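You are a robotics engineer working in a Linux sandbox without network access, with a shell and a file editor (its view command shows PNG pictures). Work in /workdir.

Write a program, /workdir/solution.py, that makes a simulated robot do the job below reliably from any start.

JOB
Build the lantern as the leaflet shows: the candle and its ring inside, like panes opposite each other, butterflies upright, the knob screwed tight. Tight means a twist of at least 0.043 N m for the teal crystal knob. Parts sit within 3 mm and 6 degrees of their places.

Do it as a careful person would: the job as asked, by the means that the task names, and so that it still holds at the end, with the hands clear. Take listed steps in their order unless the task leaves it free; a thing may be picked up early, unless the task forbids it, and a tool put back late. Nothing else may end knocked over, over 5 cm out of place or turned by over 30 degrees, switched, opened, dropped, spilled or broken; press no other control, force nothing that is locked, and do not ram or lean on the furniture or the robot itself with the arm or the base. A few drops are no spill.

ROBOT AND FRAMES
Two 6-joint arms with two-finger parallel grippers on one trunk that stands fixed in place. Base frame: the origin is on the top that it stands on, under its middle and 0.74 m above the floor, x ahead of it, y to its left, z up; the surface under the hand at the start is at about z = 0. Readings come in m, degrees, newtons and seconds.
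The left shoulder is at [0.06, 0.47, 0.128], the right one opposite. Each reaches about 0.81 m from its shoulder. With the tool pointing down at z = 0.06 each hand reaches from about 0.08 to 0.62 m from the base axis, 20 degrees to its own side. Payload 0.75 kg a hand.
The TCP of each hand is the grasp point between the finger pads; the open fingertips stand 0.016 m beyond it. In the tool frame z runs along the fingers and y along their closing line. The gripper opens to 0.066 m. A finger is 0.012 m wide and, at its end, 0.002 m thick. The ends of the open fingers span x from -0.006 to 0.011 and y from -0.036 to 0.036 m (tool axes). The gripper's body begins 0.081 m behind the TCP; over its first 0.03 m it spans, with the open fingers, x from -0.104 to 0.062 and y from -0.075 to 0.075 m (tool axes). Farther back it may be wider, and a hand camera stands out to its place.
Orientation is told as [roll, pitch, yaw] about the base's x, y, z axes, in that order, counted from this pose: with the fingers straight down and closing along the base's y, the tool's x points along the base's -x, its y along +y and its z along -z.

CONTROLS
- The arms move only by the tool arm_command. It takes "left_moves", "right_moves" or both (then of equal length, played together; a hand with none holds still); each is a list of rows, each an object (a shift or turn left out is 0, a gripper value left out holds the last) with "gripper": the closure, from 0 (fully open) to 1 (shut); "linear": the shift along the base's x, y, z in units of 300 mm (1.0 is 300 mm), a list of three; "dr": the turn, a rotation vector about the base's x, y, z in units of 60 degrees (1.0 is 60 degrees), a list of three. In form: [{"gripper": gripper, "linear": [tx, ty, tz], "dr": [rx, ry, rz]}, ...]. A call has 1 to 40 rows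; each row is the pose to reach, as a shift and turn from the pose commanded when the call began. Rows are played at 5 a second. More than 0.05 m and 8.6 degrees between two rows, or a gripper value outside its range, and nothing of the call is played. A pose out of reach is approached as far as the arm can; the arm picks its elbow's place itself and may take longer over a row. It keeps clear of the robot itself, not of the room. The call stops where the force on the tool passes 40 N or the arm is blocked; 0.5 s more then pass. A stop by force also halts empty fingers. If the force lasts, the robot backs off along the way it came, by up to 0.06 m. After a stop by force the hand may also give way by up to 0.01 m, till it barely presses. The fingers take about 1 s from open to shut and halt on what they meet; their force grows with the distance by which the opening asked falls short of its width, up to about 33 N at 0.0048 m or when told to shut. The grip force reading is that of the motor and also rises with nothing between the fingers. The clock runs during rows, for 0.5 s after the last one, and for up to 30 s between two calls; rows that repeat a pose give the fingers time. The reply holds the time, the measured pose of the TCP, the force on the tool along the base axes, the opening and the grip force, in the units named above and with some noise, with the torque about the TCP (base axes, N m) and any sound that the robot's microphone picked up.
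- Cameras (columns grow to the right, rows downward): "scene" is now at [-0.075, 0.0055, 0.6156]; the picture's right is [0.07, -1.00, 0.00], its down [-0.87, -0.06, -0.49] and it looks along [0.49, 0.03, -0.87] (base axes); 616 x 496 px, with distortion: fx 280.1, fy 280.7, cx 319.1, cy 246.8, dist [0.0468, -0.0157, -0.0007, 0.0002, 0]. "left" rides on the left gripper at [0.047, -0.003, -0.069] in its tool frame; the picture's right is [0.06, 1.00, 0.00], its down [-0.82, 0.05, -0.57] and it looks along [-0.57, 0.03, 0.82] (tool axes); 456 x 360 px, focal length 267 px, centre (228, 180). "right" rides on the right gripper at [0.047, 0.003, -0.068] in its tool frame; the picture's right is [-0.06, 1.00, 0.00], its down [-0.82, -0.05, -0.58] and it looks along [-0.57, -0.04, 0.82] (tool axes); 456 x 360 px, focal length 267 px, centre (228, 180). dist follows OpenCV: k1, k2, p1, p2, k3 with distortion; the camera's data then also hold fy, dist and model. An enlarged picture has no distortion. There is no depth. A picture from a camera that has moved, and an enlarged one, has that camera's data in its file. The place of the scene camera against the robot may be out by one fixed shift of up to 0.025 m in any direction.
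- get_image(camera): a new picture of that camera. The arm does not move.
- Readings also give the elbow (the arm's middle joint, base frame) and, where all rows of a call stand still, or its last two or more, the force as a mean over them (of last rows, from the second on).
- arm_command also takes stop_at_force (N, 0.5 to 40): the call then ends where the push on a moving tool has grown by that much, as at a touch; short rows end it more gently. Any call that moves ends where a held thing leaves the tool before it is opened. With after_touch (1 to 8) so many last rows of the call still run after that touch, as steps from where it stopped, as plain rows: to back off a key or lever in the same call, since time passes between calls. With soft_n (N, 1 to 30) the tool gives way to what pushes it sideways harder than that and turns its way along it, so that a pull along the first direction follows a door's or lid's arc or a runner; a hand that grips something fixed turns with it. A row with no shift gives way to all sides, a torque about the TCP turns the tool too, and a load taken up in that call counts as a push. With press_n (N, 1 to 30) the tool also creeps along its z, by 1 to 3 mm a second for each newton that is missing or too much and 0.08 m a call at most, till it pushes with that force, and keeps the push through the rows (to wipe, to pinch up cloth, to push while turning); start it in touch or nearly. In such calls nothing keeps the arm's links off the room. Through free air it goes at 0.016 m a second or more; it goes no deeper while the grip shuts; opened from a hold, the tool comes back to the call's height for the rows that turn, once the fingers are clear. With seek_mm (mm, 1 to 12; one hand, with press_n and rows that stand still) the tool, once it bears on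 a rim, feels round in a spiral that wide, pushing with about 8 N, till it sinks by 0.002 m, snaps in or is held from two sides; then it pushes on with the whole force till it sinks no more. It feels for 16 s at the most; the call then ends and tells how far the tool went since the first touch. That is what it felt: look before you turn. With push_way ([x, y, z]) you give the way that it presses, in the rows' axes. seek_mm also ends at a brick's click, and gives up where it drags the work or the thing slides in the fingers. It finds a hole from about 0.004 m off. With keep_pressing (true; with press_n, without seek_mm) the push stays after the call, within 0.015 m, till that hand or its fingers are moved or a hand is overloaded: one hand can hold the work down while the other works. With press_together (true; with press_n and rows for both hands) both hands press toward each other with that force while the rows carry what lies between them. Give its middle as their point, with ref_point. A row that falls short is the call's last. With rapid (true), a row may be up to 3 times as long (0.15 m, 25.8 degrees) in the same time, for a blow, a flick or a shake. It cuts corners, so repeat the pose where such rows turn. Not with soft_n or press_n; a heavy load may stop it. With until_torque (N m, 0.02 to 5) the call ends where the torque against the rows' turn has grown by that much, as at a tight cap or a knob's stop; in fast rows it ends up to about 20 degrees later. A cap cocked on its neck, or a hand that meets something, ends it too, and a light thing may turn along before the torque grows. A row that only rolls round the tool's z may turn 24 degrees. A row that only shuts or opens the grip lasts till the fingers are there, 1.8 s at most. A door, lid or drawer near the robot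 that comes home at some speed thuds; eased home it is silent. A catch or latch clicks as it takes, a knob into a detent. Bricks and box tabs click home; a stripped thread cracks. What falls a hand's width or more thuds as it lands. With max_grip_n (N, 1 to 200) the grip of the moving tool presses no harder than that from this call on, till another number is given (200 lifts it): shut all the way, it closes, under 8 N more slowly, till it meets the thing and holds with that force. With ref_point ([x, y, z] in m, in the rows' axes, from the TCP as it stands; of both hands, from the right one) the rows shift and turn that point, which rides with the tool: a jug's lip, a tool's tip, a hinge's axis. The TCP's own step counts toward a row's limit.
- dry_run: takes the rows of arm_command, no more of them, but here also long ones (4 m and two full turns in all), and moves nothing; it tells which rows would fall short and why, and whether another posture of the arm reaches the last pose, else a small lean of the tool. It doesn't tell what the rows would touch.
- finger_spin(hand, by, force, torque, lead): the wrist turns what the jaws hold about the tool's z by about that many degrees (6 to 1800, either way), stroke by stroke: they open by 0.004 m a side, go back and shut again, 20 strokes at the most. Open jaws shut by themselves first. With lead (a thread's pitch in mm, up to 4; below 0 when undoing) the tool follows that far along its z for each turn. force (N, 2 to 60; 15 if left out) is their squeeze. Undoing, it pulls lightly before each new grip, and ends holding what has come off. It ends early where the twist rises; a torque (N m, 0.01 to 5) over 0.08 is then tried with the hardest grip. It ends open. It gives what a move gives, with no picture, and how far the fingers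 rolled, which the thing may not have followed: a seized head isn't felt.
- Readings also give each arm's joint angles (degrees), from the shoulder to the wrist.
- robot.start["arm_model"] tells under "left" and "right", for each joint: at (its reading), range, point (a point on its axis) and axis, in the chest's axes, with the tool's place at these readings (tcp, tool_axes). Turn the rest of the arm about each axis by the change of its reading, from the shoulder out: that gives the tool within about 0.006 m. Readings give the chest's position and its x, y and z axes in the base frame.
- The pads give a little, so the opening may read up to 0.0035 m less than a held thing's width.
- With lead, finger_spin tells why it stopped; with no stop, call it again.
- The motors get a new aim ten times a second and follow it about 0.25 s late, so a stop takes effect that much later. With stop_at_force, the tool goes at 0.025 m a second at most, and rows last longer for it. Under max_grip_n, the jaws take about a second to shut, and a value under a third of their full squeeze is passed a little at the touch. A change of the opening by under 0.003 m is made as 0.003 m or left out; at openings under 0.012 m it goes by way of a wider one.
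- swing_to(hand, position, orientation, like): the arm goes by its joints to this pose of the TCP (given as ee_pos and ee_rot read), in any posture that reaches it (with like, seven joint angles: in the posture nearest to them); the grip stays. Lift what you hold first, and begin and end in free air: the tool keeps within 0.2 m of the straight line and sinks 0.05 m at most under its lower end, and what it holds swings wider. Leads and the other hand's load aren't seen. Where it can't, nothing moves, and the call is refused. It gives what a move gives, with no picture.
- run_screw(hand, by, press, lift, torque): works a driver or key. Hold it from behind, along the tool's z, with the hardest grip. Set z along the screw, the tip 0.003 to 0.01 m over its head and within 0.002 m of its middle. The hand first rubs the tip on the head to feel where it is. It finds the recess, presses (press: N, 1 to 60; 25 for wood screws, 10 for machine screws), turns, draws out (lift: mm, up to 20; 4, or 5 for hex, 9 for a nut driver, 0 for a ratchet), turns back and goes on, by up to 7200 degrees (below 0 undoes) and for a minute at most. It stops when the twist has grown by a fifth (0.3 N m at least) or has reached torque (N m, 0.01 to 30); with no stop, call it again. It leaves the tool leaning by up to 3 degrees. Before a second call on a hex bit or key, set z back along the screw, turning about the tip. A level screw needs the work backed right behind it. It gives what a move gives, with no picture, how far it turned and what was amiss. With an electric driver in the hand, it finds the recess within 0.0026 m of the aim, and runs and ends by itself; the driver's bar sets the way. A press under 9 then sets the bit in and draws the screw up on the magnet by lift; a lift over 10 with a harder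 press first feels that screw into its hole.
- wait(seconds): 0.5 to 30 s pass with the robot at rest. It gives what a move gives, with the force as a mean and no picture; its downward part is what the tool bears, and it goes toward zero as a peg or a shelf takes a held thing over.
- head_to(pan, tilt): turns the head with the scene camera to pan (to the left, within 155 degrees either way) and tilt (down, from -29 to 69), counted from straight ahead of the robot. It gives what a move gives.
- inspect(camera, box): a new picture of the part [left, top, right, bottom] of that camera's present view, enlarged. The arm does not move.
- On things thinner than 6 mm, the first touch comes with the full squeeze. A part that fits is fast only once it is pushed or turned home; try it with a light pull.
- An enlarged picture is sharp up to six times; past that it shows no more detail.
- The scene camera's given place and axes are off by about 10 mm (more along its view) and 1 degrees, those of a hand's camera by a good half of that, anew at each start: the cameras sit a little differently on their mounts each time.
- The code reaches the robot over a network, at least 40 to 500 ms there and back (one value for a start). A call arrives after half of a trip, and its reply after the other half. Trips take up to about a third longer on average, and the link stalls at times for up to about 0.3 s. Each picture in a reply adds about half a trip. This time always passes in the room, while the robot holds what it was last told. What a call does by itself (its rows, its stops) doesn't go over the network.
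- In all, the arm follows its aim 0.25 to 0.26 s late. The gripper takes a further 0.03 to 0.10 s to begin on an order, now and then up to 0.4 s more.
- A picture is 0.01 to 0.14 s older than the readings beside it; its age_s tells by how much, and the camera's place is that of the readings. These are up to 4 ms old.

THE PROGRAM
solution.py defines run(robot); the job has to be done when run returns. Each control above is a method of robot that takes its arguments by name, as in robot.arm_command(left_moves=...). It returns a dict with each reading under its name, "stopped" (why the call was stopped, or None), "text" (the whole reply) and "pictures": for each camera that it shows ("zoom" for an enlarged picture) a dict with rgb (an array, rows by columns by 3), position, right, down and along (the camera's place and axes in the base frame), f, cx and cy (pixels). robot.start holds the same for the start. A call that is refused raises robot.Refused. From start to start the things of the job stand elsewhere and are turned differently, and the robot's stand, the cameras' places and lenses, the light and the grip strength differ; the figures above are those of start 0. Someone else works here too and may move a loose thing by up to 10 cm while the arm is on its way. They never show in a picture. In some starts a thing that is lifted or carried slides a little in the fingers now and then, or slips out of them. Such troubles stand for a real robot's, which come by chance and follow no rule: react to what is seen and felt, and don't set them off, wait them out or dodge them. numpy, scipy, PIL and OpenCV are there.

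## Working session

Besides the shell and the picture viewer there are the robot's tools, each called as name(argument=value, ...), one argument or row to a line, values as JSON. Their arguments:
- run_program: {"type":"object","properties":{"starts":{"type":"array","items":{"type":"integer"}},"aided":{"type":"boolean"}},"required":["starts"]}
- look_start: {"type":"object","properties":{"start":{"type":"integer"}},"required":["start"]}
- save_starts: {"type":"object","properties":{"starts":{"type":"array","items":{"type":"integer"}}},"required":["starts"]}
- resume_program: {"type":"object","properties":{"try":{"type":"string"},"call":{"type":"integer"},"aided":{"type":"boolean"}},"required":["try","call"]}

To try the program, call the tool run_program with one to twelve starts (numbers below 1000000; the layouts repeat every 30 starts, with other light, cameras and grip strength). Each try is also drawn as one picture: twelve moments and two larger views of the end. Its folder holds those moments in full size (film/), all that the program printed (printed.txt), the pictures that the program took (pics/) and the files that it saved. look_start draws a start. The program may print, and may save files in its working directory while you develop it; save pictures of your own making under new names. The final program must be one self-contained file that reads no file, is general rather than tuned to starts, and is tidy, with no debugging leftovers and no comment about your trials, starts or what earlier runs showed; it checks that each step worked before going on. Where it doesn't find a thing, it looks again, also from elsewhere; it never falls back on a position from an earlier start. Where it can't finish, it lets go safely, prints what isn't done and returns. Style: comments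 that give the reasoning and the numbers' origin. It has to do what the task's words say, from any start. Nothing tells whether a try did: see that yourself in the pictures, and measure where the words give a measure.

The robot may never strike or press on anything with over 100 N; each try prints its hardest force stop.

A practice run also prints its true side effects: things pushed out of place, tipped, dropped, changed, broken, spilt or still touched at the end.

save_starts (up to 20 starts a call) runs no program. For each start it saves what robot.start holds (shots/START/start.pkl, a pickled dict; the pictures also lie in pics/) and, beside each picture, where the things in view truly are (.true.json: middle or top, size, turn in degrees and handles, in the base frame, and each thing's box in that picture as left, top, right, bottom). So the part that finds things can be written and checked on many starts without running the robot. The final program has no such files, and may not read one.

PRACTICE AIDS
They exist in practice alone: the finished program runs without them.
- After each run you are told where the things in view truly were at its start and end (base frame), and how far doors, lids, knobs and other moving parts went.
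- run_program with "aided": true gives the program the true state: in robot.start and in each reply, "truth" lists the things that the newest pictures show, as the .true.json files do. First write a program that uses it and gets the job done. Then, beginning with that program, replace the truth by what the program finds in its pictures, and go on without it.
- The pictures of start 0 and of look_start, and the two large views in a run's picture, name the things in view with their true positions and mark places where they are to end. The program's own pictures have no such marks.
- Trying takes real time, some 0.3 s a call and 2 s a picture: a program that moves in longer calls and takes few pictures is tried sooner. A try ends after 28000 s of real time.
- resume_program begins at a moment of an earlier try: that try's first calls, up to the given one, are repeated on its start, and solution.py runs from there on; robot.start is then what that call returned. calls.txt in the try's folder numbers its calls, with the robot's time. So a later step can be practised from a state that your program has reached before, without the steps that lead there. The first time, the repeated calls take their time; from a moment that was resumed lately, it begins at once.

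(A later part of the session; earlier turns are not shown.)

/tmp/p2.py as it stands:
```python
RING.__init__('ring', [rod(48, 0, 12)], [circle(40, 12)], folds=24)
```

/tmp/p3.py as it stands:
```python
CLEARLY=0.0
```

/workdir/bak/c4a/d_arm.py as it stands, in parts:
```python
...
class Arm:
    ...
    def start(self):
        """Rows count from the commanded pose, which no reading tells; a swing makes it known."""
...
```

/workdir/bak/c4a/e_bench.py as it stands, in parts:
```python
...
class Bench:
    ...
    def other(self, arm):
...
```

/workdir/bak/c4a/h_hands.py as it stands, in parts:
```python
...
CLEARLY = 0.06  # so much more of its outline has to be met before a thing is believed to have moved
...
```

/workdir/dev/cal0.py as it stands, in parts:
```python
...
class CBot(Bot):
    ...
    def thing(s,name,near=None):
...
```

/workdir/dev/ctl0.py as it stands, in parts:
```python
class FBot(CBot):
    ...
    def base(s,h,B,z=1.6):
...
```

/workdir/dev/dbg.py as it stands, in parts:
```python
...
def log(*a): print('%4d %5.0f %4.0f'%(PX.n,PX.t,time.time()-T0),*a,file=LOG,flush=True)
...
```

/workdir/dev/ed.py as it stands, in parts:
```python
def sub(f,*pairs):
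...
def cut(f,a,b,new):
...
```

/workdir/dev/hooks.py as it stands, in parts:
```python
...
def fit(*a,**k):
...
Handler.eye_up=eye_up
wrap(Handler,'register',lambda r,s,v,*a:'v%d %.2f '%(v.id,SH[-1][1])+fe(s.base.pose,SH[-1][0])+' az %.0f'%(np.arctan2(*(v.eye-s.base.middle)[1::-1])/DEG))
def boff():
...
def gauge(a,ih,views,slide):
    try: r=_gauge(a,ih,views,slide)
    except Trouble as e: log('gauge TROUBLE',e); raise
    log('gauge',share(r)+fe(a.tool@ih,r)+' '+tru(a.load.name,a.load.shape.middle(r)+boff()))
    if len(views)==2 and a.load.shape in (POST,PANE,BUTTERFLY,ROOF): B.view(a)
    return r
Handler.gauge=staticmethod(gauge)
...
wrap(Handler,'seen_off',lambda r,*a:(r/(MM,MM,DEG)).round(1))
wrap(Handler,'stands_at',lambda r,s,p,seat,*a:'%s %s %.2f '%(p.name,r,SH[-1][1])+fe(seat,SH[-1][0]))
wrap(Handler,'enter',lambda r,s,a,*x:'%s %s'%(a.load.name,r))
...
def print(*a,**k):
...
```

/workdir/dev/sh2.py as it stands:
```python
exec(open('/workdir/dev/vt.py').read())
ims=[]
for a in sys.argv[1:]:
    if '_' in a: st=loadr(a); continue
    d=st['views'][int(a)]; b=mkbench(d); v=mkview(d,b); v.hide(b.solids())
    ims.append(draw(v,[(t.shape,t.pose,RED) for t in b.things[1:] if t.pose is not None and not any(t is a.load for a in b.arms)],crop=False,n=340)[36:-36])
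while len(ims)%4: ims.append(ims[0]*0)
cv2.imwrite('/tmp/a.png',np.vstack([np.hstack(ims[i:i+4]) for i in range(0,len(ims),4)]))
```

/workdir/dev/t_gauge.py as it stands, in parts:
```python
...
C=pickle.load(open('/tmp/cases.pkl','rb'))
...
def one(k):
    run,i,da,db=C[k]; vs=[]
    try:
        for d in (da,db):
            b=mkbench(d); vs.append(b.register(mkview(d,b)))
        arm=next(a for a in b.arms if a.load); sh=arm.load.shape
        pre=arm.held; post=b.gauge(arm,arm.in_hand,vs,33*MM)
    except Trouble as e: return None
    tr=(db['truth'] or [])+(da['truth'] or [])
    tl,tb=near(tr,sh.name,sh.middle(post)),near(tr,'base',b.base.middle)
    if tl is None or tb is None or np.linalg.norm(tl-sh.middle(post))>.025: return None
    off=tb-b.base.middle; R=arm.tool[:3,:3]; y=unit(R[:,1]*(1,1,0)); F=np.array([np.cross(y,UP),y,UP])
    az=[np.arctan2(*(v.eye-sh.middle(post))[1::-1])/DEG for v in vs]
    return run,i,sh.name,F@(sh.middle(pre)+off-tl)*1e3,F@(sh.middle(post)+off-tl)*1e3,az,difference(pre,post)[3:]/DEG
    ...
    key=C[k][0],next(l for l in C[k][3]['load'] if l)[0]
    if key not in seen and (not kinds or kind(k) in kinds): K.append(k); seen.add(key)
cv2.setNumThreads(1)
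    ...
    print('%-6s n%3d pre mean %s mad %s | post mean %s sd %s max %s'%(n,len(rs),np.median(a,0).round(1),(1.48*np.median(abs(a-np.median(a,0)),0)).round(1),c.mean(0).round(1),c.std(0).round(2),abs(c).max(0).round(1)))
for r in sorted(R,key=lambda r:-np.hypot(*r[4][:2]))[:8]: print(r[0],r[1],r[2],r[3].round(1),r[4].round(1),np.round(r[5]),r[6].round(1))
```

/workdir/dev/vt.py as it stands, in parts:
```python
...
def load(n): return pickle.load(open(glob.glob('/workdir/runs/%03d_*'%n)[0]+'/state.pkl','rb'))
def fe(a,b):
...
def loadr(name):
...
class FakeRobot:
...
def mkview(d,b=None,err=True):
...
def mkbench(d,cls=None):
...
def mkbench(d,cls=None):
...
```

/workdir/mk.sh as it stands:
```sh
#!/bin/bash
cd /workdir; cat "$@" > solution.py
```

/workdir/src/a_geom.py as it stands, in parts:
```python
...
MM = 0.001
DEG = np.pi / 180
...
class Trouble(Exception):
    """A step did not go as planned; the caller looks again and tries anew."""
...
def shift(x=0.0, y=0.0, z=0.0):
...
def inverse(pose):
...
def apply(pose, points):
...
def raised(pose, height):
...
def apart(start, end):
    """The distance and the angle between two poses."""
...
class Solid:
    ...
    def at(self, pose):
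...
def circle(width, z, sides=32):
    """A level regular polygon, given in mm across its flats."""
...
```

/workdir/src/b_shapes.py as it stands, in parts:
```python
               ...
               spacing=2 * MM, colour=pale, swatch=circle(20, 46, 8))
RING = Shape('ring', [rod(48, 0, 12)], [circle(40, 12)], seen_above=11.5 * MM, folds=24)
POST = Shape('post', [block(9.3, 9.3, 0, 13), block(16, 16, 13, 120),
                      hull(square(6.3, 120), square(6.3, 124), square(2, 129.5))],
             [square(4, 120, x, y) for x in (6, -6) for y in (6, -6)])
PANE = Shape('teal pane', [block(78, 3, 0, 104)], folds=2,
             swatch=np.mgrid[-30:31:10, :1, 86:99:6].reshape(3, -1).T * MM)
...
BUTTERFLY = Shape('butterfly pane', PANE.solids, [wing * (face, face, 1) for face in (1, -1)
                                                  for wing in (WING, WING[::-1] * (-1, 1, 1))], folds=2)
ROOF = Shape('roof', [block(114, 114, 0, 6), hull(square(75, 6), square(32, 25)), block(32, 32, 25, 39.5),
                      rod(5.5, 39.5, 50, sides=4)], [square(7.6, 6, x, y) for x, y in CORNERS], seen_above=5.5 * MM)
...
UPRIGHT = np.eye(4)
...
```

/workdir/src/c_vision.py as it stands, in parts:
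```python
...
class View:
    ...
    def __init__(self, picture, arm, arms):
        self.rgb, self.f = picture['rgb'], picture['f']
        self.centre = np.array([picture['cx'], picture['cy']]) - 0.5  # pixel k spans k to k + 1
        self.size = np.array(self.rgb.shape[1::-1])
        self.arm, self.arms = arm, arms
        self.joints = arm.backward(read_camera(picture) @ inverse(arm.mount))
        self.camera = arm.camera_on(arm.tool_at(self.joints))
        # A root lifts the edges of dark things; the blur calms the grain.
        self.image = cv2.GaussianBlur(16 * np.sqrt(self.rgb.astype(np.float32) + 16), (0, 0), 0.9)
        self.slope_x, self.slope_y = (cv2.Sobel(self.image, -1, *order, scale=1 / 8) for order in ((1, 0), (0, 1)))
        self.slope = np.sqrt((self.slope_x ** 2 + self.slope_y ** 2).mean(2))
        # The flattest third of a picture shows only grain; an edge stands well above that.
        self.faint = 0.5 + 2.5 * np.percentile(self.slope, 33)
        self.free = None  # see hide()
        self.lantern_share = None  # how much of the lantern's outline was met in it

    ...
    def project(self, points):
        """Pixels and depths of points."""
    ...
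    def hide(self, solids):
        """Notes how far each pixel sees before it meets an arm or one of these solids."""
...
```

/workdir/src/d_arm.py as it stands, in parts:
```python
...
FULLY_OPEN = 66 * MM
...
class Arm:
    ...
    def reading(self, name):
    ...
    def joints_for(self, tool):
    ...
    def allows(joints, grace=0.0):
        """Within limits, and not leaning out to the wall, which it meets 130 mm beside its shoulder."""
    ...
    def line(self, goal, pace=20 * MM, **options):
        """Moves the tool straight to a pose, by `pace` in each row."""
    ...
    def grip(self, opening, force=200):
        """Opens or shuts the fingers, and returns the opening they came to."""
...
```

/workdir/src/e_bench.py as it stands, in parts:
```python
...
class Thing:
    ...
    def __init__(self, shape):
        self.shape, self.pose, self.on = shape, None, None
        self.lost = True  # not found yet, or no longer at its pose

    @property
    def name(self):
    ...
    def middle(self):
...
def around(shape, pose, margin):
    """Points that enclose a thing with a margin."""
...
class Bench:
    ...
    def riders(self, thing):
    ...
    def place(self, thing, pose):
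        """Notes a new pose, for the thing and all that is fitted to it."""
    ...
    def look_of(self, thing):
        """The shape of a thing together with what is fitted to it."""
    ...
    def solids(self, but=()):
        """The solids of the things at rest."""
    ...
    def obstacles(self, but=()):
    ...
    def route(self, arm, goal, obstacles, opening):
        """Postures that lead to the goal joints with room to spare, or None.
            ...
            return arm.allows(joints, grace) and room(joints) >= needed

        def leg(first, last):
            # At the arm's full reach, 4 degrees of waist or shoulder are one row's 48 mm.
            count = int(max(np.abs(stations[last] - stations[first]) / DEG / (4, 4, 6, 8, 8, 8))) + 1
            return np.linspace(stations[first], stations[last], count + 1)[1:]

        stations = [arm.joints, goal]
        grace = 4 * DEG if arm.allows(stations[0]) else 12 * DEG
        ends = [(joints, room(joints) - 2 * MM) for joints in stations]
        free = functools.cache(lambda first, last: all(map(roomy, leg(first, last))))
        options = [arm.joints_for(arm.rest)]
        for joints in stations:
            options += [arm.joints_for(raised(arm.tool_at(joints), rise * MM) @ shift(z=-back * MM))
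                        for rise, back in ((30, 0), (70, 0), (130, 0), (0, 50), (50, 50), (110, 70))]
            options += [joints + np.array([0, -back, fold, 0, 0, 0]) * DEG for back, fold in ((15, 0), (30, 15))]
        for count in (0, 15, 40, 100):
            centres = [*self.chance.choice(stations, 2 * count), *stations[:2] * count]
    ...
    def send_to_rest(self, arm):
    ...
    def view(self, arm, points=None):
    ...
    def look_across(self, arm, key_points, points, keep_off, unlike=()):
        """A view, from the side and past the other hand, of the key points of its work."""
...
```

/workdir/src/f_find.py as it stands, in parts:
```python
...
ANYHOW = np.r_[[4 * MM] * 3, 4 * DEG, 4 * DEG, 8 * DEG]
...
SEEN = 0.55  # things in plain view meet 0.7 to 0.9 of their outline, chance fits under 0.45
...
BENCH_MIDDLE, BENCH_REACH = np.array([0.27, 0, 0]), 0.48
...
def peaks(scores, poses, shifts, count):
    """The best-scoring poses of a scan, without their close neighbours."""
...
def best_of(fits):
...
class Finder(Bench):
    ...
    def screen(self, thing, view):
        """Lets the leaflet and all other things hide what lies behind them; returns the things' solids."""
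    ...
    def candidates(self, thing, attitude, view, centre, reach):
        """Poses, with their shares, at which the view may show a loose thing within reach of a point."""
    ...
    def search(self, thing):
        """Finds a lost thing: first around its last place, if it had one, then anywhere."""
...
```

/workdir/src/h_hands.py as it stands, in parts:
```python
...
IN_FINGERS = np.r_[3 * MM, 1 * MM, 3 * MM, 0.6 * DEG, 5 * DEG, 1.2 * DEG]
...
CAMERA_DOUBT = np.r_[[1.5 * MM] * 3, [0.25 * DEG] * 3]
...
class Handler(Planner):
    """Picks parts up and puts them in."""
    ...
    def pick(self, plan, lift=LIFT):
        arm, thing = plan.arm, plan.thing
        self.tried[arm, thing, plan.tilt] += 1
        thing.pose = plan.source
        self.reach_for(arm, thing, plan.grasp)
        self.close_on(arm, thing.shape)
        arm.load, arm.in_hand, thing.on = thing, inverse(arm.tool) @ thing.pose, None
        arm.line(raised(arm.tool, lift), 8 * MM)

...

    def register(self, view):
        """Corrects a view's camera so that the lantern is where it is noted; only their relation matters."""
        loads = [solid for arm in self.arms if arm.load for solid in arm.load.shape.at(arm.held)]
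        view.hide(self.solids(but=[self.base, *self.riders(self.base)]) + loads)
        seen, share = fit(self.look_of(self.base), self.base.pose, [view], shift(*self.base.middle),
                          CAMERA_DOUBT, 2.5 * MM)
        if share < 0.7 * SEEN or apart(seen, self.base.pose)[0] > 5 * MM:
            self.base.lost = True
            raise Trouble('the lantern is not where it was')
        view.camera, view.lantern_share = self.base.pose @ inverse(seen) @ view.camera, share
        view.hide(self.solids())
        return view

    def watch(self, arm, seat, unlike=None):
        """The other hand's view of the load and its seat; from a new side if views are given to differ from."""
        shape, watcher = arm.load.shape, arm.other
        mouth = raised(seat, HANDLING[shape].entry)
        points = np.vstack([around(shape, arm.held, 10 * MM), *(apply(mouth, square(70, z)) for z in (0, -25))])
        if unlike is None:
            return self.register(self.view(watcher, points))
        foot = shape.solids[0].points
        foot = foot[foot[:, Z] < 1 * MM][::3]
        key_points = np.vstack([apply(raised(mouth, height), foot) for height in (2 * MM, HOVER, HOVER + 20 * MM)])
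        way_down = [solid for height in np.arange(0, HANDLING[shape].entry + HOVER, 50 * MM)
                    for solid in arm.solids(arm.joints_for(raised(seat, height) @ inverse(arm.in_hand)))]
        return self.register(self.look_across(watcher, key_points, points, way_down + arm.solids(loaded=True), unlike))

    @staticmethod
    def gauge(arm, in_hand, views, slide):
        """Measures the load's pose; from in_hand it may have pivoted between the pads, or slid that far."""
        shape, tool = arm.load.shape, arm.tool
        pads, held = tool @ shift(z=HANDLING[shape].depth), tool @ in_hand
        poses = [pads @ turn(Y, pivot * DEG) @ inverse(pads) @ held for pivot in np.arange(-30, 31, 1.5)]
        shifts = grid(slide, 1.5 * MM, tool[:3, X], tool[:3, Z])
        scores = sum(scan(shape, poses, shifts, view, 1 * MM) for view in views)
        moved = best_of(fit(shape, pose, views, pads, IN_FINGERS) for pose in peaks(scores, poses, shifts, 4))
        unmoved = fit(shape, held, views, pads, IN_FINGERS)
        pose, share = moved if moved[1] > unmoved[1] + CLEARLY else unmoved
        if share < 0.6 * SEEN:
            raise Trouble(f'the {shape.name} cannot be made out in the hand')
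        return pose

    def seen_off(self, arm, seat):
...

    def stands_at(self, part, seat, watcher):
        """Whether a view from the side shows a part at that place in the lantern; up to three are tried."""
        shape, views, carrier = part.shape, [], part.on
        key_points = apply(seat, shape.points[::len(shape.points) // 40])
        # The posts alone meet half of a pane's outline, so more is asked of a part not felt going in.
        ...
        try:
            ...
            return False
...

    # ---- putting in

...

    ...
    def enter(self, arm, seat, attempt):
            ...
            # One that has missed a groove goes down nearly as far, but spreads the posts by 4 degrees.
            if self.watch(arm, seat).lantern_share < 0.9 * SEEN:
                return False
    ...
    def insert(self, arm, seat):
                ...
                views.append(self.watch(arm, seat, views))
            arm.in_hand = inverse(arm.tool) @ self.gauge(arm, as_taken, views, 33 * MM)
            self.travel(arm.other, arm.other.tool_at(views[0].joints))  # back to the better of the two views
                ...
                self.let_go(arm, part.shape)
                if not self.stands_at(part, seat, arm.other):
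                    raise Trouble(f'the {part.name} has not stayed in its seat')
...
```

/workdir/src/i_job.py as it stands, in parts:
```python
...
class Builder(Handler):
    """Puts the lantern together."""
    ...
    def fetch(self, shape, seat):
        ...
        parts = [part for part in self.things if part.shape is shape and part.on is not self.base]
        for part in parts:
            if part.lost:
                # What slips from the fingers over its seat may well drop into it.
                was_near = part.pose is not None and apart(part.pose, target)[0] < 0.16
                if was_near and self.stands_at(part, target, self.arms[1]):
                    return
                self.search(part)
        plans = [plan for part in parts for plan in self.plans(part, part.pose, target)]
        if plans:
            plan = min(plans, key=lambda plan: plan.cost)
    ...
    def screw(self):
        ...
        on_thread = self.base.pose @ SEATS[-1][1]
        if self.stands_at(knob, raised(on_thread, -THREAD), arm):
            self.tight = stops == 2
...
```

```bash
cd /workdir && dev/L 038_start8 115 185 | grep -v register; dev/L 038_start8 290 375 | grep -v "register v.*xx"
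```

```text
119 gauge 0.83 -0.1 0.8 -2.1 | 0 -0.8 0 TRUE(0.8 0.2 -1.8) t1
134 line_up True 0.1 -0.4 5.0 | 0 0 -0.1
137 lower -1 1.2 -2.6 6.4 | -0.1 -0.2 0.2
137 enter candle False
144 gauge 0.85 0.4 0.9 -2.0 | -0.1 -0.8 -0.5 TRUE(0.4 1.5 -1.5) t0
157 line_up True 0.3 -0.9 4.7 | 0 0.2 -0.1
160 lower -1 0.3 -1.5 5.2 | 0 0.1 0
160 enter candle False
166 gauge 0.85 0.2 1.0 -2.2 | -0.1 -0.8 -0.1 TRUE(-1.0 0.8 -0.9) t0
171 line_up True 0.1 0.3 2.8 | 0.1 0 -0.1
174 lower -1 0.5 -0.1 1.4 | -0.2 -0.2 0
175 gauge 0.79 -0.3 0.2 2.6 | 0.3 0.6 0 TRUE(-0.8 0.1 -3.5) t0
175 seen_off [4.1 0.5 0.4]
175 enter candle True
179 stands_at candle True 0.72 0.8 0.8 -0.3 | 0.6 -0.6 1.9
179 == ring right cost 0.08 tilt 10 from (151.1 -191.0 7.4) to (265.9 -41.0 33.6) q [ 65 23 92 -2 53 -15]
182 eye_up v48 0.87 1.2 0.4 0.4 | 0 0 -0.5 TRUE(0.7 -3.4 0.2) t0
184 line_up True 0.2 -0.7 5.0 | 0.2 0.1 0.1
290 picked 0.2 0 -0.7 | -0.1 0.2 -0.1 open 15.3
295 register v67 0.85 0.3 0 0 | 0.1 0 -0.1 az -151
298 register v68 0.78 0.6 0.1 0.7 | 0.3 -0.3 -0.3 az -74
298 gauge 0.82 0.1 0.4 -0.2 | 0.4 0.4 0.3 TRUE(-1.3 0.6 -0.7) t0
306 line_up True 0.1 0.3 3.2 | 0 0 0.2
309 lower -1 0.7 -1.1 9.8 | -0.4 -0.2 0
309 enter post False
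312 register v70 0.85 0.5 0.6 0.5 | 0.1 0 0 az -150
315 register v71 0.83 1.0 -0.9 1.0 | 0.1 -0.1 -0.2 az -57
315 gauge 0.80 0 0.5 -0.3 | 0.5 0.3 1.1 TRUE(-0.9 1.1 -0.8) t1
323 line_up True 0.2 -0.3 4.6 | -0.1 0 0.2
327 lower -1 0.2 0 6.0 | -0.3 -0.2 0
327 enter post False
330 register v73 0.87 0.5 0.4 0.4 | 0.1 0 -0.1 az -150
333 register v74 0.81 0.6 0.3 1.0 | 0.3 -0.2 -0.3 az -74
333 gauge 0.80 0.7 -0.1 -0.1 | 0.2 0.1 -0.6 TRUE(-0.8 1.4 -0.7) t1
345 line_up True 0.7 0.3 5.8 | 0 0 -0.1
349 lower -1 2.0 -0.5 8.0 | -0.4 -0.3 0.1
349 enter post False
352 register v76 0.88 0.5 0.4 0.6 | 0.1 0 -0.1 az -150
355 register v77 0.82 0.7 0.2 0.9 | 0.3 -0.2 -0.3 az -74
355 gauge 0.80 0 -0.5 -0.6 | -0.2 0.4 0.6 TRUE(-0.4 0.7 -0.2) t1
369 line_up True 0.3 0.4 0.7 | 0.2 0.1 0
373 lower -1 -0.5 -0.5 -0.2 | 0 0.1 0.2
374 register v79 0.87 0.5 0.6 0.6 | 0.1 -0.1 0 az -149
374 gauge 0.74 -0.4 0.6 0.2 | 0.5 0.2 0 TRUE(-0.8 1.1 -0.7) t1
374 seen_off [-0. 0.7 0.6]
374 enter post True
```

```bash
cd /workdir && export OMP_NUM_THREADS=1; cat /tmp/p2.py /tmp/p3.py > /tmp/p4.py; python dev/t_gauge.py /tmp/p4.py ring | head -4; python dev/t_gauge.py - | head -10;  python dev/t_gauge.py /tmp/p3.py | head -10
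sed -e "s/        for d in (da,db):/        for d in (da,db)+((db['own'],) if OWN else ()):/" -e "s/^C=pickle.load(.*/C=[c for c in pickle.load(open('\/tmp\/cases.pkl','rb')) if c[3].get('own')]/" dev/t_gauge.py > /tmp/tg.py
echo "OWN=0" > /tmp/o0.py; echo "OWN=1" > /tmp/o1.py; python /tmp/tg.py /tmp/o0.py | head -6; python /tmp/tg.py /tmp/o1.py | head -6
```

```text
ring   n 36 pre mean [-0.2 -0.1  0.5] mad [0.6 1.2 0.6] | post mean [0.2 0.1 0.7] sd [0.6  0.99 0.47] max [1.8 4.2 2. ]
031_start18 45 ring [-0.9  4.5  0.3] [1.8 4.2 2. ] [ 75. 136.] [-0.3  0.2 -0. ]
033_start15 45 ring [0.2 1.7 0.7] [0.9 1.7 0.7] [ 74. 132.] [ 1.4 -0.5  0. ]
038_start73 49 ring [-0.1  2.1  0.1] [-0.2  1.6  0.6] [136.  76.] [ 0.  -0.2  0.1]
candle n 36 pre mean [0.  0.1 0.7] mad [0.6 1.3 0.8] | post mean [ 0.2 -0.   0.9] sd [0.52 0.46 0.39] max [1.3 1.  1.8]
knob   n 33 pre mean [-0.3 -0.6  1.2] mad [0.9 1.  0.6] | post mean [-0.2 -0.2  0.7] sd [0.63 0.48 0.36] max [1.7 1.1 1.4]
pane   n141 pre mean [ 0.1 -0.4  0.7] mad [1.3 0.7 1.3] | post mean [-0.2 -0.3  1.4] sd [0.71 0.61 0.39] max [1.8 2.1 2.4]
post   n144 pre mean [ 0.1 -0.   0.7] mad [0.7 0.8 0.7] | post mean [ 0.  -0.   0.8] sd [0.75 0.6  0.44] max [5.  1.8 1.7]
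ring   n 36 pre mean [-0.2 -0.1  0.5] mad [0.6 1.2 0.6] | post mean [0.  0.  0.6] sd [1.   1.02 0.56] max [3.1 4.3 2.5]
roof   n 34 pre mean [0.6 0.3 1.4] mad [0.7 0.9 1. ] | post mean [0.2 0.2 1.4] sd [0.65 0.67 0.45] max [1.3 1.8 2.3]
038_start46 71 post [ 2.4  1.1 33.8] [-5.   1.8 -1.5] [-38. -96.] [-2.2 -0.5 -1.6]
031_start18 45 ring [-0.9  4.5  0.3] [2.8 4.3 2.5] [ 75. 136.] [-0.3  0.3 -0.1]
038_start25 45 ring [-1.6 -1.3  0.6] [-3.1 -0.6 -0.3] [ 73. 132.] [-0.2 -0.1  0.1]
034_start2 86 teal pane [ 1.8 -1.8  1.8] [ 1.2 -2.1  1.3] [ 94. 135.] [ 0.2 -1.1  0.5]
candle n 36 pre mean [0.  0.1 0.7] mad [0.6 1.3 0.8] | post mean [ 0.2 -0.   0.9] sd [0.53 0.46 0.39] max [1.3 1.  1.8]
knob   n 33 pre mean [-0.3 -0.6  1.2] mad [0.9 1.  0.6] | post mean [-0.2 -0.2  0.7] sd [0.66 0.48 0.35] max [1.7 1.1 1.4]
pane   n141 pre mean [ 0.1 -0.4  0.7] mad [1.3 0.7 1.3] | post mean [-0.2 -0.3  1.4] sd [0.73 0.61 0.39] max [1.8 2.1 2.4]
post   n144 pre mean [ 0.1 -0.   0.7] mad [0.7 0.8 0.7] | post mean [-0.  -0.   0.8] sd [0.78 0.61 0.45] max [5.  1.8 1.6]
ring   n 36 pre mean [-0.2 -0.1  0.5] mad [0.6 1.2 0.6] | post mean [0.2 0.  0.6] sd [0.86 1.02 0.56] max [2.8 4.3 2.5]
roof   n 34 pre mean [0.6 0.3 1.4] mad [0.7 0.9 1. ] | post mean [0.1 0.2 1.4] sd [0.75 0.67 0.47] max [2.2 1.9 2.3]
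038_start46 71 post [ 2.4  1.1 33.8] [-5.   1.8 -1.5] [-38. -96.] [-2.2 -0.5 -1.6]
031_start18 45 ring [-0.9  4.5  0.3] [2.8 4.3 2.5] [ 75. 136.] [-0.3  0.3 -0.1]
034_start16 53 ring [-1.1 -1.   1. ] [-2.8 -0.8 -0.3] [94. 54.] [ 2.5 -0.6 -0.2]
034_start2 86 teal pane [ 1.8 -1.8  1.8] [ 1.2 -2.1  1.2] [ 94. 135.] [ 0.2 -1.1  0.6]
pane   n 44 pre mean [ 0.3 -0.4  1.2] mad [0.9 0.5 2. ] | post mean [-0.1 -0.3  1.4] sd [0.74 0.57 0.35] max [1.7 1.4 2.2]
post   n 44 pre mean [0.3 0.3 0.9] mad [0.9 0.7 1.2] | post mean [-0.1  0.1  0.7] sd [0.97 0.72 0.49] max [5.  1.8 1.6]
roof   n 11 pre mean [0.7 0.9 1.9] mad [0.8 1.5 0.9] | post mean [0.1 0.1 1.6] sd [0.69 0.58 0.32] max [1.3 1.3 2.2]
038_start46 71 post [ 2.4  1.1 33.8] [-5.   1.8 -1.5] [-38. -96.] [-2.2 -0.5 -1.6]
038_start28 57 post [ 1.7 -1.3  2.7] [ 1.3 -1.3  1.1] [116.  57.] [-0.9 -0.4  0.4]
038_start73 55 post [ 0.  -2.6 -0.7] [-0.2 -1.7  0.3] [ -46. -105.] [0.  0.3 0.2]
pane   n 44 pre mean [ 0.3 -0.4  1.2] mad [0.9 0.5 2. ] | post mean [-0.2 -0.2  1.4] sd [0.67 0.62 0.33] max [1.5 2.3 2.1]
post   n 37 pre mean [0.3 0.3 0.7] mad [1.  0.8 1.1] | post mean [-0.3 -0.   0.7] sd [1.33 0.71 0.36] max [7.1 2.  1.3]
038_start8 88 post [-0.7 -0.5 25.6] [-7.1 -0.5  1.1] [ 90.  51. -78.] [-4.6 -0.9 -0.3]
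038_start8 115 teal pane [-0.9 -1.7  3.8] [-0.4 -2.3  1.2] [  92.   53. -173.] [ 0.4 -0.  -0.3]
038_start73 55 post [ 0.  -2.6 -0.7] [-0.6 -2.  -0. ] [ -46. -105.   94.] [-0.1  0.1  0. ]
038_start24 66 post [-0.1  1.9  0.8] [-1.6  1.   0.8] [-129.  -71.  115.] [-0.4 -0.1 -0.7]
```

```bash
cd /workdir && cat dev/t_survey.py; dev/L 038_start46 335 420 | grep -v register;  dev/L 038_start19 0 9999 | grep -B4 -A12 PRINT | grep -v register | head -22; dev/L 038_start73 0 9999 | grep -B4 -A12 PRINT | grep -v register | head -20
```

```text
exec(open('/workdir/dev/vt.py').read())
for r in sys.argv[1:]:
    st=loadr(r); b=Finder(FakeRobot()); D=st['views']
    TR={TRUE[t['name']]:t for t in truths(st) if t['name'] in TRUE}
    O=[d for d in D if 'overview' in d['tag']][:12]; b.place(b.base,O[0]["things"][1][2]); setarms(b,O[0])
    for d in D:
        if 'sight_base' in d['tag']:
            v=mkview(d,b,False); p=b.spot_base(v,b.base.middle*(1,1,0),0)
            if p is not None: b.sightings.append(Sighting(b.base,BASE,p,v))
    print(r,b.adjust(b.sightings)); e0=[a.errors for a in b.arms]
    V=[mkview(d,b,False) for d in O]
    _a=b.adjust; b.adjust=lambda s:print(_a(s))
    t=time.time(); b.find_board(V); print(time.time()-t,b.board.pose[:3,3]*1e3,heading(b.board.pose)/DEG)
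    for a,e in zip(b.arms,e0): print(a.errors/ERROR_SPREAD, (a.errors-e)[14:17]*1e3)
    G=shift(*TR['post rack']['centre'])@shift(-.05,-.125,-.019)@inverse(b.board.pose)
    print('base',(apply(G,b.base.middle)-TR['base']['centre'])*1e3)
    for th in (b.roof,b.candle,b.ring,b.knob):
        c=apply(inverse(G),TR[th.name]['centre'])
        for att in ATTITUDES[th.shape]:
            t=time.time(); g=sorted([x for v in V for x in b.candidates(th,att,v,BENCH_MIDDLE,BENCH_REACH)],key=lambda x:-x[1])
            print(' ',th.name,'%.1fs'%(time.time()-t),' '.join('%.2f@%d'%(s,np.linalg.norm(th.shape.middle(q)-c)*1e3) for q,s in g[:9]))
            if g and np.linalg.norm(th.shape.middle(g[0][0])-c)<.01: break
        o=[]
        for d in D:
            if 'confirm' in d['tag']:
                v=mkview(d,b,False); p,_=v.project(c)
                if np.abs(p-v.size/2).max()<60:
                    q,s=best_of(b.candidates(th,att,v,c,0)); o.append('%s %.2f'%(None if q is None else ((th.shape.middle(q)-c)*1e3).round(1),s))
        print('     ',*o); th.pose=g[0][0] if g else None
    ims=[]
    for att in ATTITUDES[CANDLE]:
        g=sorted([(*x,v) for v in V for x in b.candidates(b.candle,att,v,BENCH_MIDDLE,BENCH_REACH)],key=lambda x:-x[1])[:5]
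        ims+=[draw(v,[(CANDLE,q,RED)],n=220) for q,s,v in g]; print([(q[:3,3]*1e3).round() for q,s,v in g])
    cv2.imwrite('/tmp/a.png',np.vstack([np.hstack(ims[:5]),np.hstack(ims[5:])]))
337 line_up True 0.2 2.0 3.3 | -0.4 -0.2 0.3
340 picked 0.2 -0.9 -0.2 | 0.1 -0.2 0.3 open 15.4
346 gauge 0.59 -0.2 4.8 -35.3 | -2.2 -0.5 -1.6 TRUE(-0.8 -5.2 2.5) t1
359 line_up True -0.2 -0.2 1.7 | 0 -0.1 -0.4
360 lower -1 0.8 -2.5 15.4 | -0.5 -0.2 -0.3
360 enter post False
365 gauge 0.63 -1.1 1.2 -0.8 | 0.5 -0.3 -0.2 TRUE(-0.1 1.2 -31.9) t2
374 line_up False 0.8 -0.8 14.4 | -0.8 -0.4 0
374 enter post False
379 gauge 0.58 -0.7 -1.5 -2.8 | -1.4 -0.6 -0.1 TRUE(0.4 0.4 -13.3) t2
392 line_up True 0.1 0.3 2.9 | 0 0 0.2
395 lower -1 0.8 -2.9 12.4 | -0.8 -0.1 0.3
395 enter post False
400 gauge 0.82 -1.0 0.5 -15.1 | -0.2 -0.5 0.1 TRUE(0.1 0.5 -0.5) t0
405 line_up True 0.2 0.4 6.9 | 0.2 -0.1 -0.1
411 lower -1 0.9 -0.6 0.1 | 0 -0.1 0.2
412 gauge 0.84 -0.1 0.3 0 | 0.3 0.1 -0.1 TRUE(0.3 0.1 -0.8) t0
412 seen_off [0. 0.7 0.3]
412 enter post True
417 stands_at post True 0.60 0.3 -0.7 0 | 0.1 0 -10.1
417 == butterfly pane right cost 0.00 tilt 0 from (347.7 -190.1 14.0) to (220.6 -47.5 27.4) q [ 69 21 82 -1 76 -32]
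420 eye_up v85 0.66 -0.8 -0.2 -0.1 | 0 -0.4 0 TRUE(2.2 0.2 0.1) t0
93 eye_up v38 0.81 -0.4 -0.1 -0.1 | 0 0 0 TRUE(3.7 -1.9 0.8) t0
97 line_up True -0.5 -0.8 3.4 | -0.1 0.2 0.2
100 picked 1.5 -0.9 2.0 | 0 -0.2 0.1 open 47.2
101 TEXT ['stopped in row 9 (right hand): the held thing left the tool; the commanded pose is now the measured one']
103 PRINT Trying again, as the right arm stopped in row 9 (right hand): the held thing left the tool; the commanded pose is
117 confirm base (265.6 -41.3 20.5) t0.1 TRUE(3.4 -1.7 0.5) t0 v43
117 == base right cost 0.07 tilt 10 from (265.6 -41.3 7.5) to (265.0 -40.0 8.0) q [ 61 24 91 6 55 -44]
119 eye_up v44 0.79 -0.2 0 -0.4 | 0 0.1 0 TRUE(3.6 -1.7 0.9) t0
129 line_up True 1.2 -0.5 3.4 | 0.2 -0.2 -0.1
132 picked 1.1 -0.4 1.5 | -0.1 -0.4 0.2 open 47.2
134 lower -3 -1.7 -1.5 -1.1 | -0.3 0.2 0.1
137 eye_up v45 0.80 -1.5 -1.3 -0.7 | 0 0 -0.1 TRUE(3.5 -1.7 0.7) t0
137 == candle left cost 0.19 tilt 24 from (112.0 161.8 8.5) to (263.5 -41.3 27.3) q [-68 27 85 2 42 -11]
140 eye_up v46 0.88 1.0 -0.1 0.3 | -0.1 -0.1 0.9 TRUE(2.1 -1.7 -0.3) t0
142 eye_up v47 0.89 0 -0.3 0 | -0.1 -0.1 -2.0 TRUE(2.1 -1.5 -0.3) t0
144 line_up True -1.4 1.5 4.2 | 0.1 0 0.1
147 picked 1.3 -0.2 1.8 | -0.2 -0.2 0.1 open 36.4
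--
660 TEXT ['stopped in row 3 (right hand): the torque grew by the amount asked; the commanded pose is now the measured one']
662 twist (3, True, '(265.5 -42.2 204.2)', 0, 0.0277, -113)
666 stands_at knob True 0.88 0.1 -0.2 0.2 | 0.5 0.7 -0.1
666 PRINT The lantern is built and its knob is tight. @
540 == roof left cost 0.37 tilt 35 from (389.0 246.3 8.0) to (305.2 -75.2 134.3) q [-60 26 68 -19 52 30]
543 eye_up v111 0.77 -1.2 1.4 0.1 | 0.2 0 0.2 TRUE(0.2 -4.5 -0.9) t6
545 line_up True -0.9 -2.0 2.6 | -0.3 0 0
548 TEXT ['stopped in row 6 (left hand): the held thing left the tool; the commanded pose is now the measured one']
550 PRINT Trying again, as the left arm stopped in row 6 (left hand): the held thing left the tool; the commanded pose is n
561 confirm roof (388.3 247.1 32.0) t5.6 TRUE(1.7 -3.1 0) t6 v116
561 == roof left cost 0.47 tilt 24 from (388.6 244.7 7.1) to (305.2 -75.2 134.3) q [-62 34 51 -11 71 23]
563 eye_up v117 0.74 0.7 1.5 0.3 | -0.2 0.3 -0.2 TRUE(0.8 -4.6 -0.3) t6
565 line_up True -1.4 -1.4 3.0 | 0.3 0.3 0.1
568 picked 0.3 -0.1 2.4 | -0.1 -0.2 -0.3 open 31.4
577 gauge 0.77 -0.1 1.2 2.1 | -0.6 0.1 -0.3 TRUE(-0.9 -0.1 -2.0) t4
589 line_up True 0.8 0 3.3 | 0.1 -0.1 0.2
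593 lower -1 1.1 -0.5 2.1 | -0.2 -0.2 0.1
594 press -1.2 2.1 -0.3 | 0.1 -0.1 -0.3
--
700 TEXT ['stopped in row 3 (right hand): the torque grew by the amount asked; the commanded pose is now the measured one']
702 twist (3, True, '(306.3 -75.4 202.9)', 01, 0.0272, -122)
706 stands_at knob True 0.86 0 0 0.1 | 0.7 0 0.2
706 PRINT The lantern is built and its knob is tight. @
707 done
```

```bash
cd /workdir && export OMP_NUM_THREADS=1; python - <<'EOF'
exec(open('dev/ed.py').read())
sub('src/h_hands.py',
"""        moved = best_of(fit(shape, pose, views, pads, IN_FINGERS) for pose in peaks(scores, poses, shifts, 4))
        unmoved = fit(shape, held, views, pads, IN_FINGERS)
        pose, share = moved if moved[1] > unmoved[1] + CLEARLY else unmoved
""","""        unmoved = fit(shape, held, views, pads, IN_FINGERS)
        # The coarse search hardly notices a slide along long edges, so every slide straight down is fitted too.
        slid = [raised(unmoved[0], -drop) for drop in np.arange(3 * MM, slide, 3 * MM)]
        moved = best_of(fit(shape, pose, views, pads, IN_FINGERS) for pose in peaks(scores, poses, shifts, 4) + slid)
        pose, share = moved if moved[1] > unmoved[1] + CLEARLY / 2 else unmoved
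""","views, 33 * MM)","views, 39 * MM)")
sub('src/b_shapes.py',"[circle(40, 12)], seen_above=11.5 * MM, folds=24)","[circle(40, 12)], folds=24)")
sub('src/e_bench.py',
"        grace = 4 * DEG if arm.allows(stations[0]) else 12 * DEG\n",
"""        # The arm may be outside its limits, as it can be at the start; then it must only get no farther out.
        grace = next(excess for excess in itertools.count(0, DEG) if arm.allows(stations[0], excess)) + 4 * DEG
""")
sub('dev/hooks.py',"    if len(views)==2 and a.load.shape in (POST,PANE,BUTTERFLY,ROOF): B.view(a)\n","")
sub('dev/t_gauge.py',"33*MM","39*MM","if key not in seen and","if (key not in seen or C[k][0]>'038') and","np.linalg.norm(tl-sh.middle(post))>.025","np.linalg.norm(tl-sh.middle(post))>.04","-np.hypot(*r[4][:2])","-np.linalg.norm(r[4]-(0,0,1))")
EOF
time python dev/t_gauge.py -
cat > dev/t_ring.py <<'EOF'
# finder on recorded views: share of true / best false candidate, for a thing; usage: t_ring.py patch name runs..
exec(open('/workdir/dev/vt.py').read())
import multiprocessing as mp
if sys.argv[1]!='-': exec(open(sys.argv[1]).read())
def one(r):
    st=loadr(r); D=st['views']; name=sys.argv[2]
    k=next(i for i,d in enumerate(D) if 'eye_up' in d['tag']); b=mkbench(D[k]); th=getattr(b,name); true=th.middle; T=th.pose; th.pose=None; th.lost=True; o=[]
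    for tag in ('overview','confirm'):
        g=[]
        for d in D[:k]:
            if tag in d['tag']:
                v=mkview(d,b,False)
                if tag=='overview': g+=b.candidates(th,UPRIGHT,v,BENCH_MIDDLE,BENCH_REACH)
                elif np.abs(v.project(true)[0]-v.size/2).max()<60: g+=[best_of(b.candidates(th,UPRIGHT,v,true,0))]
        g=[(s,np.linalg.norm(th.shape.middle(q)-true)*1e3) for q,s in g if q is not None]
        o.append('true %.2f false %.2f'%(max([s for s,e in g if e<8],default=0),max([s for s,e in g if e>=8],default=0)) if tag=='overview' else ' '.join('%.2f@%.1f'%x for x in g))
    return r+' '+' | '.join(o)
cv2.setNumThreads(1)
with mp.Pool(2) as p: print('\n'.join(p.map(one,sys.argv[3:])))
EOF
echo "RING.__init__('ring', [rod(48, 0, 12)], [circle(40, 12)], seen_above=11.5*MM, folds=24)" > /tmp/p5.py
R="038_start1 038_start4 038_start8 038_start12 038_start19 038_start21 038_start25 038_start46"; python dev/t_ring.py - ring $R; python dev/t_ring.py /tmp/p5.py ring $R
```

```text
candle n 42 pre mean [0.  0.1 0.7] mad [0.7 1.1 0.7] | post mean [ 0.1 -0.   0.9] sd [0.56 0.48 0.36] max [1.3 1.4 1.8]
knob   n 33 pre mean [-0.3 -0.6  1.2] mad [0.9 1.  0.6] | post mean [-0.2 -0.2  0.7] sd [0.64 0.48 0.36] max [1.7 1.1 1.4]
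pane   n145 pre mean [ 0.1 -0.4  0.8] mad [1.2 0.7 1.4] | post mean [-0.2 -0.3  1.4] sd [0.71 0.62 0.39] max [1.8 2.1 2.4]
post   n159 pre mean [0.2 0.  0.7] mad [0.7 0.8 0.7] | post mean [0.1 0.  0.7] sd [0.66 0.65 0.4 ] max [1.6 2.1 1.6]
ring   n 42 pre mean [-0.2 -0.1  0.4] mad [0.6 1.  0.5] | post mean [0.1 0.  0.6] sd [0.61 0.93 0.51] max [1.8 4.2 2. ]
roof   n 34 pre mean [0.6 0.3 1.4] mad [0.7 0.9 1. ] | post mean [0.2 0.2 1.4] sd [0.65 0.68 0.45] max [1.3 1.8 2.2]
031_start18 45 ring [-0.9  4.5  0.3] [1.8 4.2 2. ] [ 75. 136.] [-0.3  0.2 -0. ]
038_start46 74 post [-5.5  2.  -2.5] [ 1.   2.1 -0.1] [-15. -77.] [2.8 0.4 0.9]
034_start2 86 teal pane [ 1.8 -1.8  1.8] [ 1.2 -2.1  1.3] [ 94. 135.] [ 0.2 -1.1  0.5]
033_start16 92 teal pane [0.8 0.1 3. ] [1.8 0.7 2.3] [143.  64.] [-0.3 -0.2  0.3]
031_start26 101 roof [0.2 2.1 1.2] [-1.2  1.8  0.1] [ -78. -137.] [-0.9  0.2 -0. ]
034_start24 76 butterfly pane [ 1.9  0.2 -2. ] [ 1.8 -0.   2.1] [49. 49.] [-0.4 -0.6  0.3]
038_start8 61 post [0.7 1.  0.1] [0.9 1.6 0.1] [-57. -98.] [ 0.9 -0.2 -1. ]
038_start8 58 post [0.3 1.4 0.2] [0.9 1.7 0.3] [-58. -97.] [ 0.2 -0.1 -0.4]
038_start1 true 0.93 false 0.53 | 0.88@0.4 0.86@1.2
038_start4 true 0.84 false 0.63 | 0.91@0.4 0.81@0.2
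038_start8 true 0.94 false 0.55 | 0.87@0.3 0.81@0.7
038_start12 true 0.93 false 0.53 | 0.90@0.6 0.73@0.9
038_start19 true 0.82 false 0.49 | 0.90@0.3 0.75@0.5
038_start21 true 0.80 false 0.56 | 0.87@0.6 0.74@0.2
038_start25 true 0.83 false 0.50 | 0.91@0.5 0.86@0.4
038_start46 true 0.83 false 0.63 | 0.80@0.4 0.81@0.3
038_start1 true 0.92 false 0.51 | 0.88@0.4 0.87@1.1
038_start4 true 0.90 false 0.59 | 0.91@0.4 0.79@0.2
038_start8 true 0.90 false 0.61 | 0.87@0.3 0.86@0.7
038_start12 true 0.92 false 0.52 | 0.90@0.6 0.75@0.9
038_start19 true 0.92 false 0.47 | 0.90@0.3 0.72@0.5
038_start21 true 0.88 false 0.81 | 0.87@0.6 0.77@0.3
038_start25 true 0.92 false 0.55 | 0.91@0.5 0.82@0.5
038_start46 true 0.92 false 0.53 | 0.90@0.5 0.86@0.3
real	2m45.230s
user	5m21.688s
sys	0m2.936s
```

```bash
cd /workdir && python - <<'EOF'
import glob,re,numpy as np
for f in sorted(glob.glob('runs/03[01348]_*/log.txt'),key=lambda f:(int(f.split('start')[1][:-8]),f)):
    cur=None; out=[]; n=0; first=False
    for l in open(f):
        w=l.replace('|',' ').split()
        if len(w)<5: continue
        if w[3]=='==': cur=w[4]; n+=1; first=True
        elif w[3]=='gauge' and first and w[4]!='TROUBLE':
            first=False
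            try: z=float(w[7])
            except: continue
            if abs(z)>4.5: out.append('%d%s:%.0f'%(n,cur[:4],z))
        elif w[3]=='PRINT' and 'left the tool' in l: out.append('%d%s:OUT(%s)'%(n,cur[:4],re.search(r'row \d+',l)[0]+' '+l.split('@')[1].split('/')[-4]))
        elif w[3]=='PRINT' and ('not where it should' in l or 'missed' in l): out.append('%d%s:moved'%(n,cur[:4]))
    if out: print(f[5:-8],*out[:12])
EOF
```

```text
031_start0 10teal:-7 13knob:moved 15knob:OUT(row 8  persist)
031_start1 12roof:OUT(row 6 pick)
034_start1 3ring:moved 4ring:moved
038_start1 2cand:moved 9butt:-6
034_start4 11teal:-5
038_start4 4post:-21
031_start5 7post:-31 12roof:-5
033_start6 8butt:-25 12roof:-7
031_start7 2cand:moved
034_start8 4cand:moved 6ring:OUT(row 6 travel) 13butt:-16
038_start8 6post:-24 7post:-25
031_start9 9butt:-17
031_start10 13knob:moved 14knob:OUT(row 4  persist)
031_start12 5cand:moved 6cand:moved
034_start12 3cand:OUT(row 7 pick)
038_start12 11teal:-6
034_start14 2cand:-8 11teal:-5
034_start16 3cand:moved 6post:-29 7post:-21 13teal:-14 15knob:moved 15knob:moved
031_start18 6post:-16
038_start19 1base:OUT(row 9 move_base) 7post:-23 12teal:-6
031_start20 8butt:-5 11teal:6 12teal:20 13teal:30
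038_start21 4post:moved
031_start26 9butt:-9 11teal:-14 14knob:OUT(row 1 advance)
038_start46 8post:-35 14knob:5
038_start73 12roof:OUT(row 6 pick)
```

```bash
cd /workdir && for r in runs/038_*; do echo -n "$(basename $r) "; grep -A1 "== post\|== teal\|== butt" $r/log.txt | grep eye_up | awk '{printf "%s ", ($5=="TROUBLE")?$7:$6}'; echo; done; python dev/sh2.py 038_start21 60 66 038_start8 53 038_start4 57
```

```text
038_start1 0.57 0.88 0.86 0.86 0.76 0.71 0.73 0.77 
038_start12 0.56 0.86 0.84 0.85 0.90 0.82 0.79 0.78 
038_start19 0.51 0.82 0.81 0.88 0.68 0.80 0.80 0.82 
038_start21 0.41 0.66 0.84 0.88 0.90 0.71 0.83 0.78 0.76 
038_start24 0.54 0.84 0.85 0.88 0.68 0.89 0.79 0.81 
038_start25 0.54 0.87 0.88 0.90 0.78 0.81 0.80 0.83 
038_start27 
038_start28 0.79 0.86 0.82 0.87 0.73 0.87 0.75 0.80 
038_start4 0.86 0.89 0.91 0.91 0.68 0.65 0.72 0.70 
038_start46 0.79 0.83 0.76 0.89 0.66 0.85 0.76 0.73 
038_start73 0.79 0.87 0.80 0.78 0.94 0.78 0.57 0.67 
038_start8 0.79 0.88 0.90 0.86 0.77 0.90 0.78 0.83 
```

View /tmp/a.png

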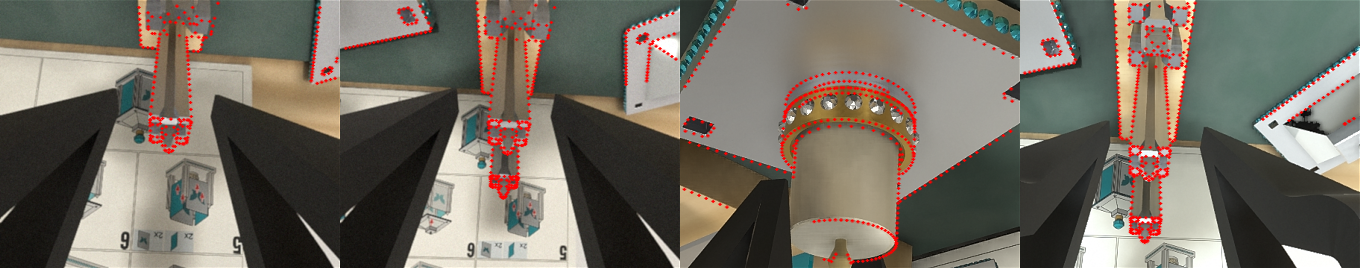

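```bash
cd /workdir && python - <<'EOF'
exec(open('dev/ed.py').read())
cut('src/h_hands.py','    def register(self, view):','    def watch(','''    def register(self, view, carrier):
        """Corrects a view's camera so that the lantern or a rack is where it is noted; only their relation matters."""
        loads = [solid for arm in self.arms if arm.load for solid in arm.load.shape.at(arm.held)]
        view.hide(self.solids(but=[carrier, *self.riders(carrier)]) + loads)
        seen, share = fit(self.look_of(carrier), carrier.pose, [view], shift(*carrier.middle), CAMERA_DOUBT, 2.5 * MM)
        if share < 0.7 * SEEN or apart(seen, carrier.pose)[0] > 5 * MM:
            carrier.lost = True
            raise Trouble(f'the {carrier.name} and its parts are not as they were')
        view.camera, view.agreement = carrier.pose @ inverse(seen) @ view.camera, share
        view.hide(self.solids())
        return view

''')
cut('src/h_hands.py','    def stands_at(','    # ---- putting in','''    def stands_at(self, part, carrier, seat, watcher):
        """Whether a view from the side shows a part at that place in the lantern or a rack; up to three are tried."""
        shape, views, found = part.shape, [], False
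        key_points = apply(seat, shape.points[::len(shape.points) // 40])
        # The posts alone meet half of a pane's outline, so more is asked of a part not felt going in.
        needed = SEEN * (1.2 if part.lost else 0.8)
        part.pose, part.on, part.lost = seat, carrier, False
        try:
            for arm in (watcher, watcher.other, watcher):
                views.append(self.look_across(arm, key_points, around(shape, seat, 35 * MM), (), views))
                self.screen(part, self.register(views[-1], carrier))
                pose, share = fit(shape, seat, views[-1:], shift(*part.middle), ANYHOW * (0.3, 0.3, 1, 0.3, 0.3, 2))
                # Sideways the fit is loose, since 3 mm of each end of a pane are hidden in a groove.
                found = share > needed and (abs(shape.middle(pose) - part.middle) / MM < (4.5, 4.5, 2.5)).all()
                if found:
                    break
                self.send_to_rest(arm)
        finally:
            if not found:
                part.on, part.lost = None, True
        return found

''')
sub('src/c_vision.py',"self.lantern_share = None  # how much of the lantern's outline was met in it","self.agreement = None  # see Handler.register()")
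sub('src/h_hands.py',".lantern_share <",".agreement <",
"return self.register(self.view(watcher, points))","return self.register(self.view(watcher, points), self.base)",
"""        return self.register(self.look_across(watcher, key_points, points, way_down + arm.solids(loaded=True), unlike))
""","""        view = self.look_across(watcher, key_points, points, way_down + arm.solids(loaded=True), unlike)
        return self.register(view, self.base)
""",
"self.stands_at(part, seat, arm.other)","self.stands_at(part, self.base, seat, arm.other)",
"""        arm.load, arm.in_hand, thing.on = thing""","""        thing.slot = (thing.on, thing.pose) if thing.on in self.racks else None
        arm.load, arm.in_hand, thing.on = thing""")
sub('src/e_bench.py',"""        self.lost = True  # not found yet, or no longer at its pose
""","""        self.lost = True  # not found yet, or no longer at its pose
        self.slot = None  # the rack that it was last taken from, and its pose there
""")
cut('src/i_job.py',"""        for part in parts:
            if part.lost:""","        plans = [plan for part","""        for part in parts:
            if part.lost:
                # What slips from the fingers over its slot or its seat may well drop into it.
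                places = [place for place in (part.slot, (self.base, target))
                          if place and part.pose is not None and apart(part.pose, place[1])[0] < 0.16]
                if any(self.stands_at(part, *place, self.arms[1]) for place in places):
                    return
                self.search(part)
""")
sub('src/i_job.py',"self.stands_at(knob, raised","self.stands_at(knob, self.base, raised")
sub('dev/hooks.py',"lambda r,s,v,*a:'v%d %.2f '%(v.id,SH[-1][1])+fe(s.base.pose,SH[-1][0])","lambda r,s,v,c:'v%d %.2f '%(v.id,SH[-1][1])+fe(c.pose,SH[-1][0])","lambda r,s,p,seat,*a:","lambda r,s,p,c,seat,*a:")
sub('dev/t_gauge.py',"b.register(mkview(d,b))","b.register(mkview(d,b),b.base)")
EOF
grep -n "def stands_at" -A24 src/h_hands.py | tail -8
```

```text
149-        finally:
150-            if not found:
151-                part.on, part.lost = None, True
152-        return found
153-
154-    # ---- putting in
155-
156-    @staticmethod
```

```bash
cd /workdir && python - <<'EOF'
import pickle
P={i:pickle.load(open(f'shots/{i}/start.pkl','rb'))['left_ee_pos']+pickle.load(open(f'shots/{i}/start.pkl','rb'))['right_ee_pos'] for i in (30,31,32,33,34,37,39)}
open('dev/fault.py','w').write('''
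# fault injection (development only)
STARTS=%r
def which(): return next((i for i,p in STARTS.items() if np.abs(np.r_[PX.start['left_ee_pos'],PX.start['right_ee_pos']]-p).max()<.0006),None)
DONE=set(); _pick2=Handler.pick
def pick(s,r,*a):
    key=r.thing.name.split()[-1]; w=which()
    if key in DONE or (w,key) not in ((30,'post'),(30,'pane'),(31,'post'),(32,'post'),(33,'pane'),(34,'pane')): return _pick2(s,r,*a)
    DONE.add(key); log('FAULT',w,key)
    _pick2(s,r,5*MM if w==30 else 45*MM)
    if w!=30: r.arm.line(shift(.004,.003*(key=='post'))@r.arm.tool)
    r.arm.grip(r.arm.reading('opening')+6*MM); r.arm.line(raised(r.arm.tool,50*MM),8*MM)
    raise Trouble('the held thing left the tool (injected)')
Handler.pick=pick
'''%P)
EOF
./mk.sh src/[a-i]_*.py dev/dbg.py dev/hooks.py dev/fault.py; python dev/lint.py; cat > /tmp/t.py <<'EOF'
exec(open('/workdir/dev/vt.py').read())
for i in (5,27,0):
    b=Builder(FakeRobot(i)); a=b.arms[0]; r=b.route(a,a.joints_for(a.rest),b.obstacles()+a.other.solids(),FULLY_OPEN); print(i,a.joints/DEG,r and len(r))
EOF
python /tmp/t.py
```

```text
undefined set()
unused []
long [] 1774
5 [-56.14  49.32  12.02   0.01 119.74 -56.03] 18
27 [-56.11  47.2   16.     0.04 117.74 -55.99] 17
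0 [-54.27  30.13  47.09   0.   103.64 -54.17] 13
```

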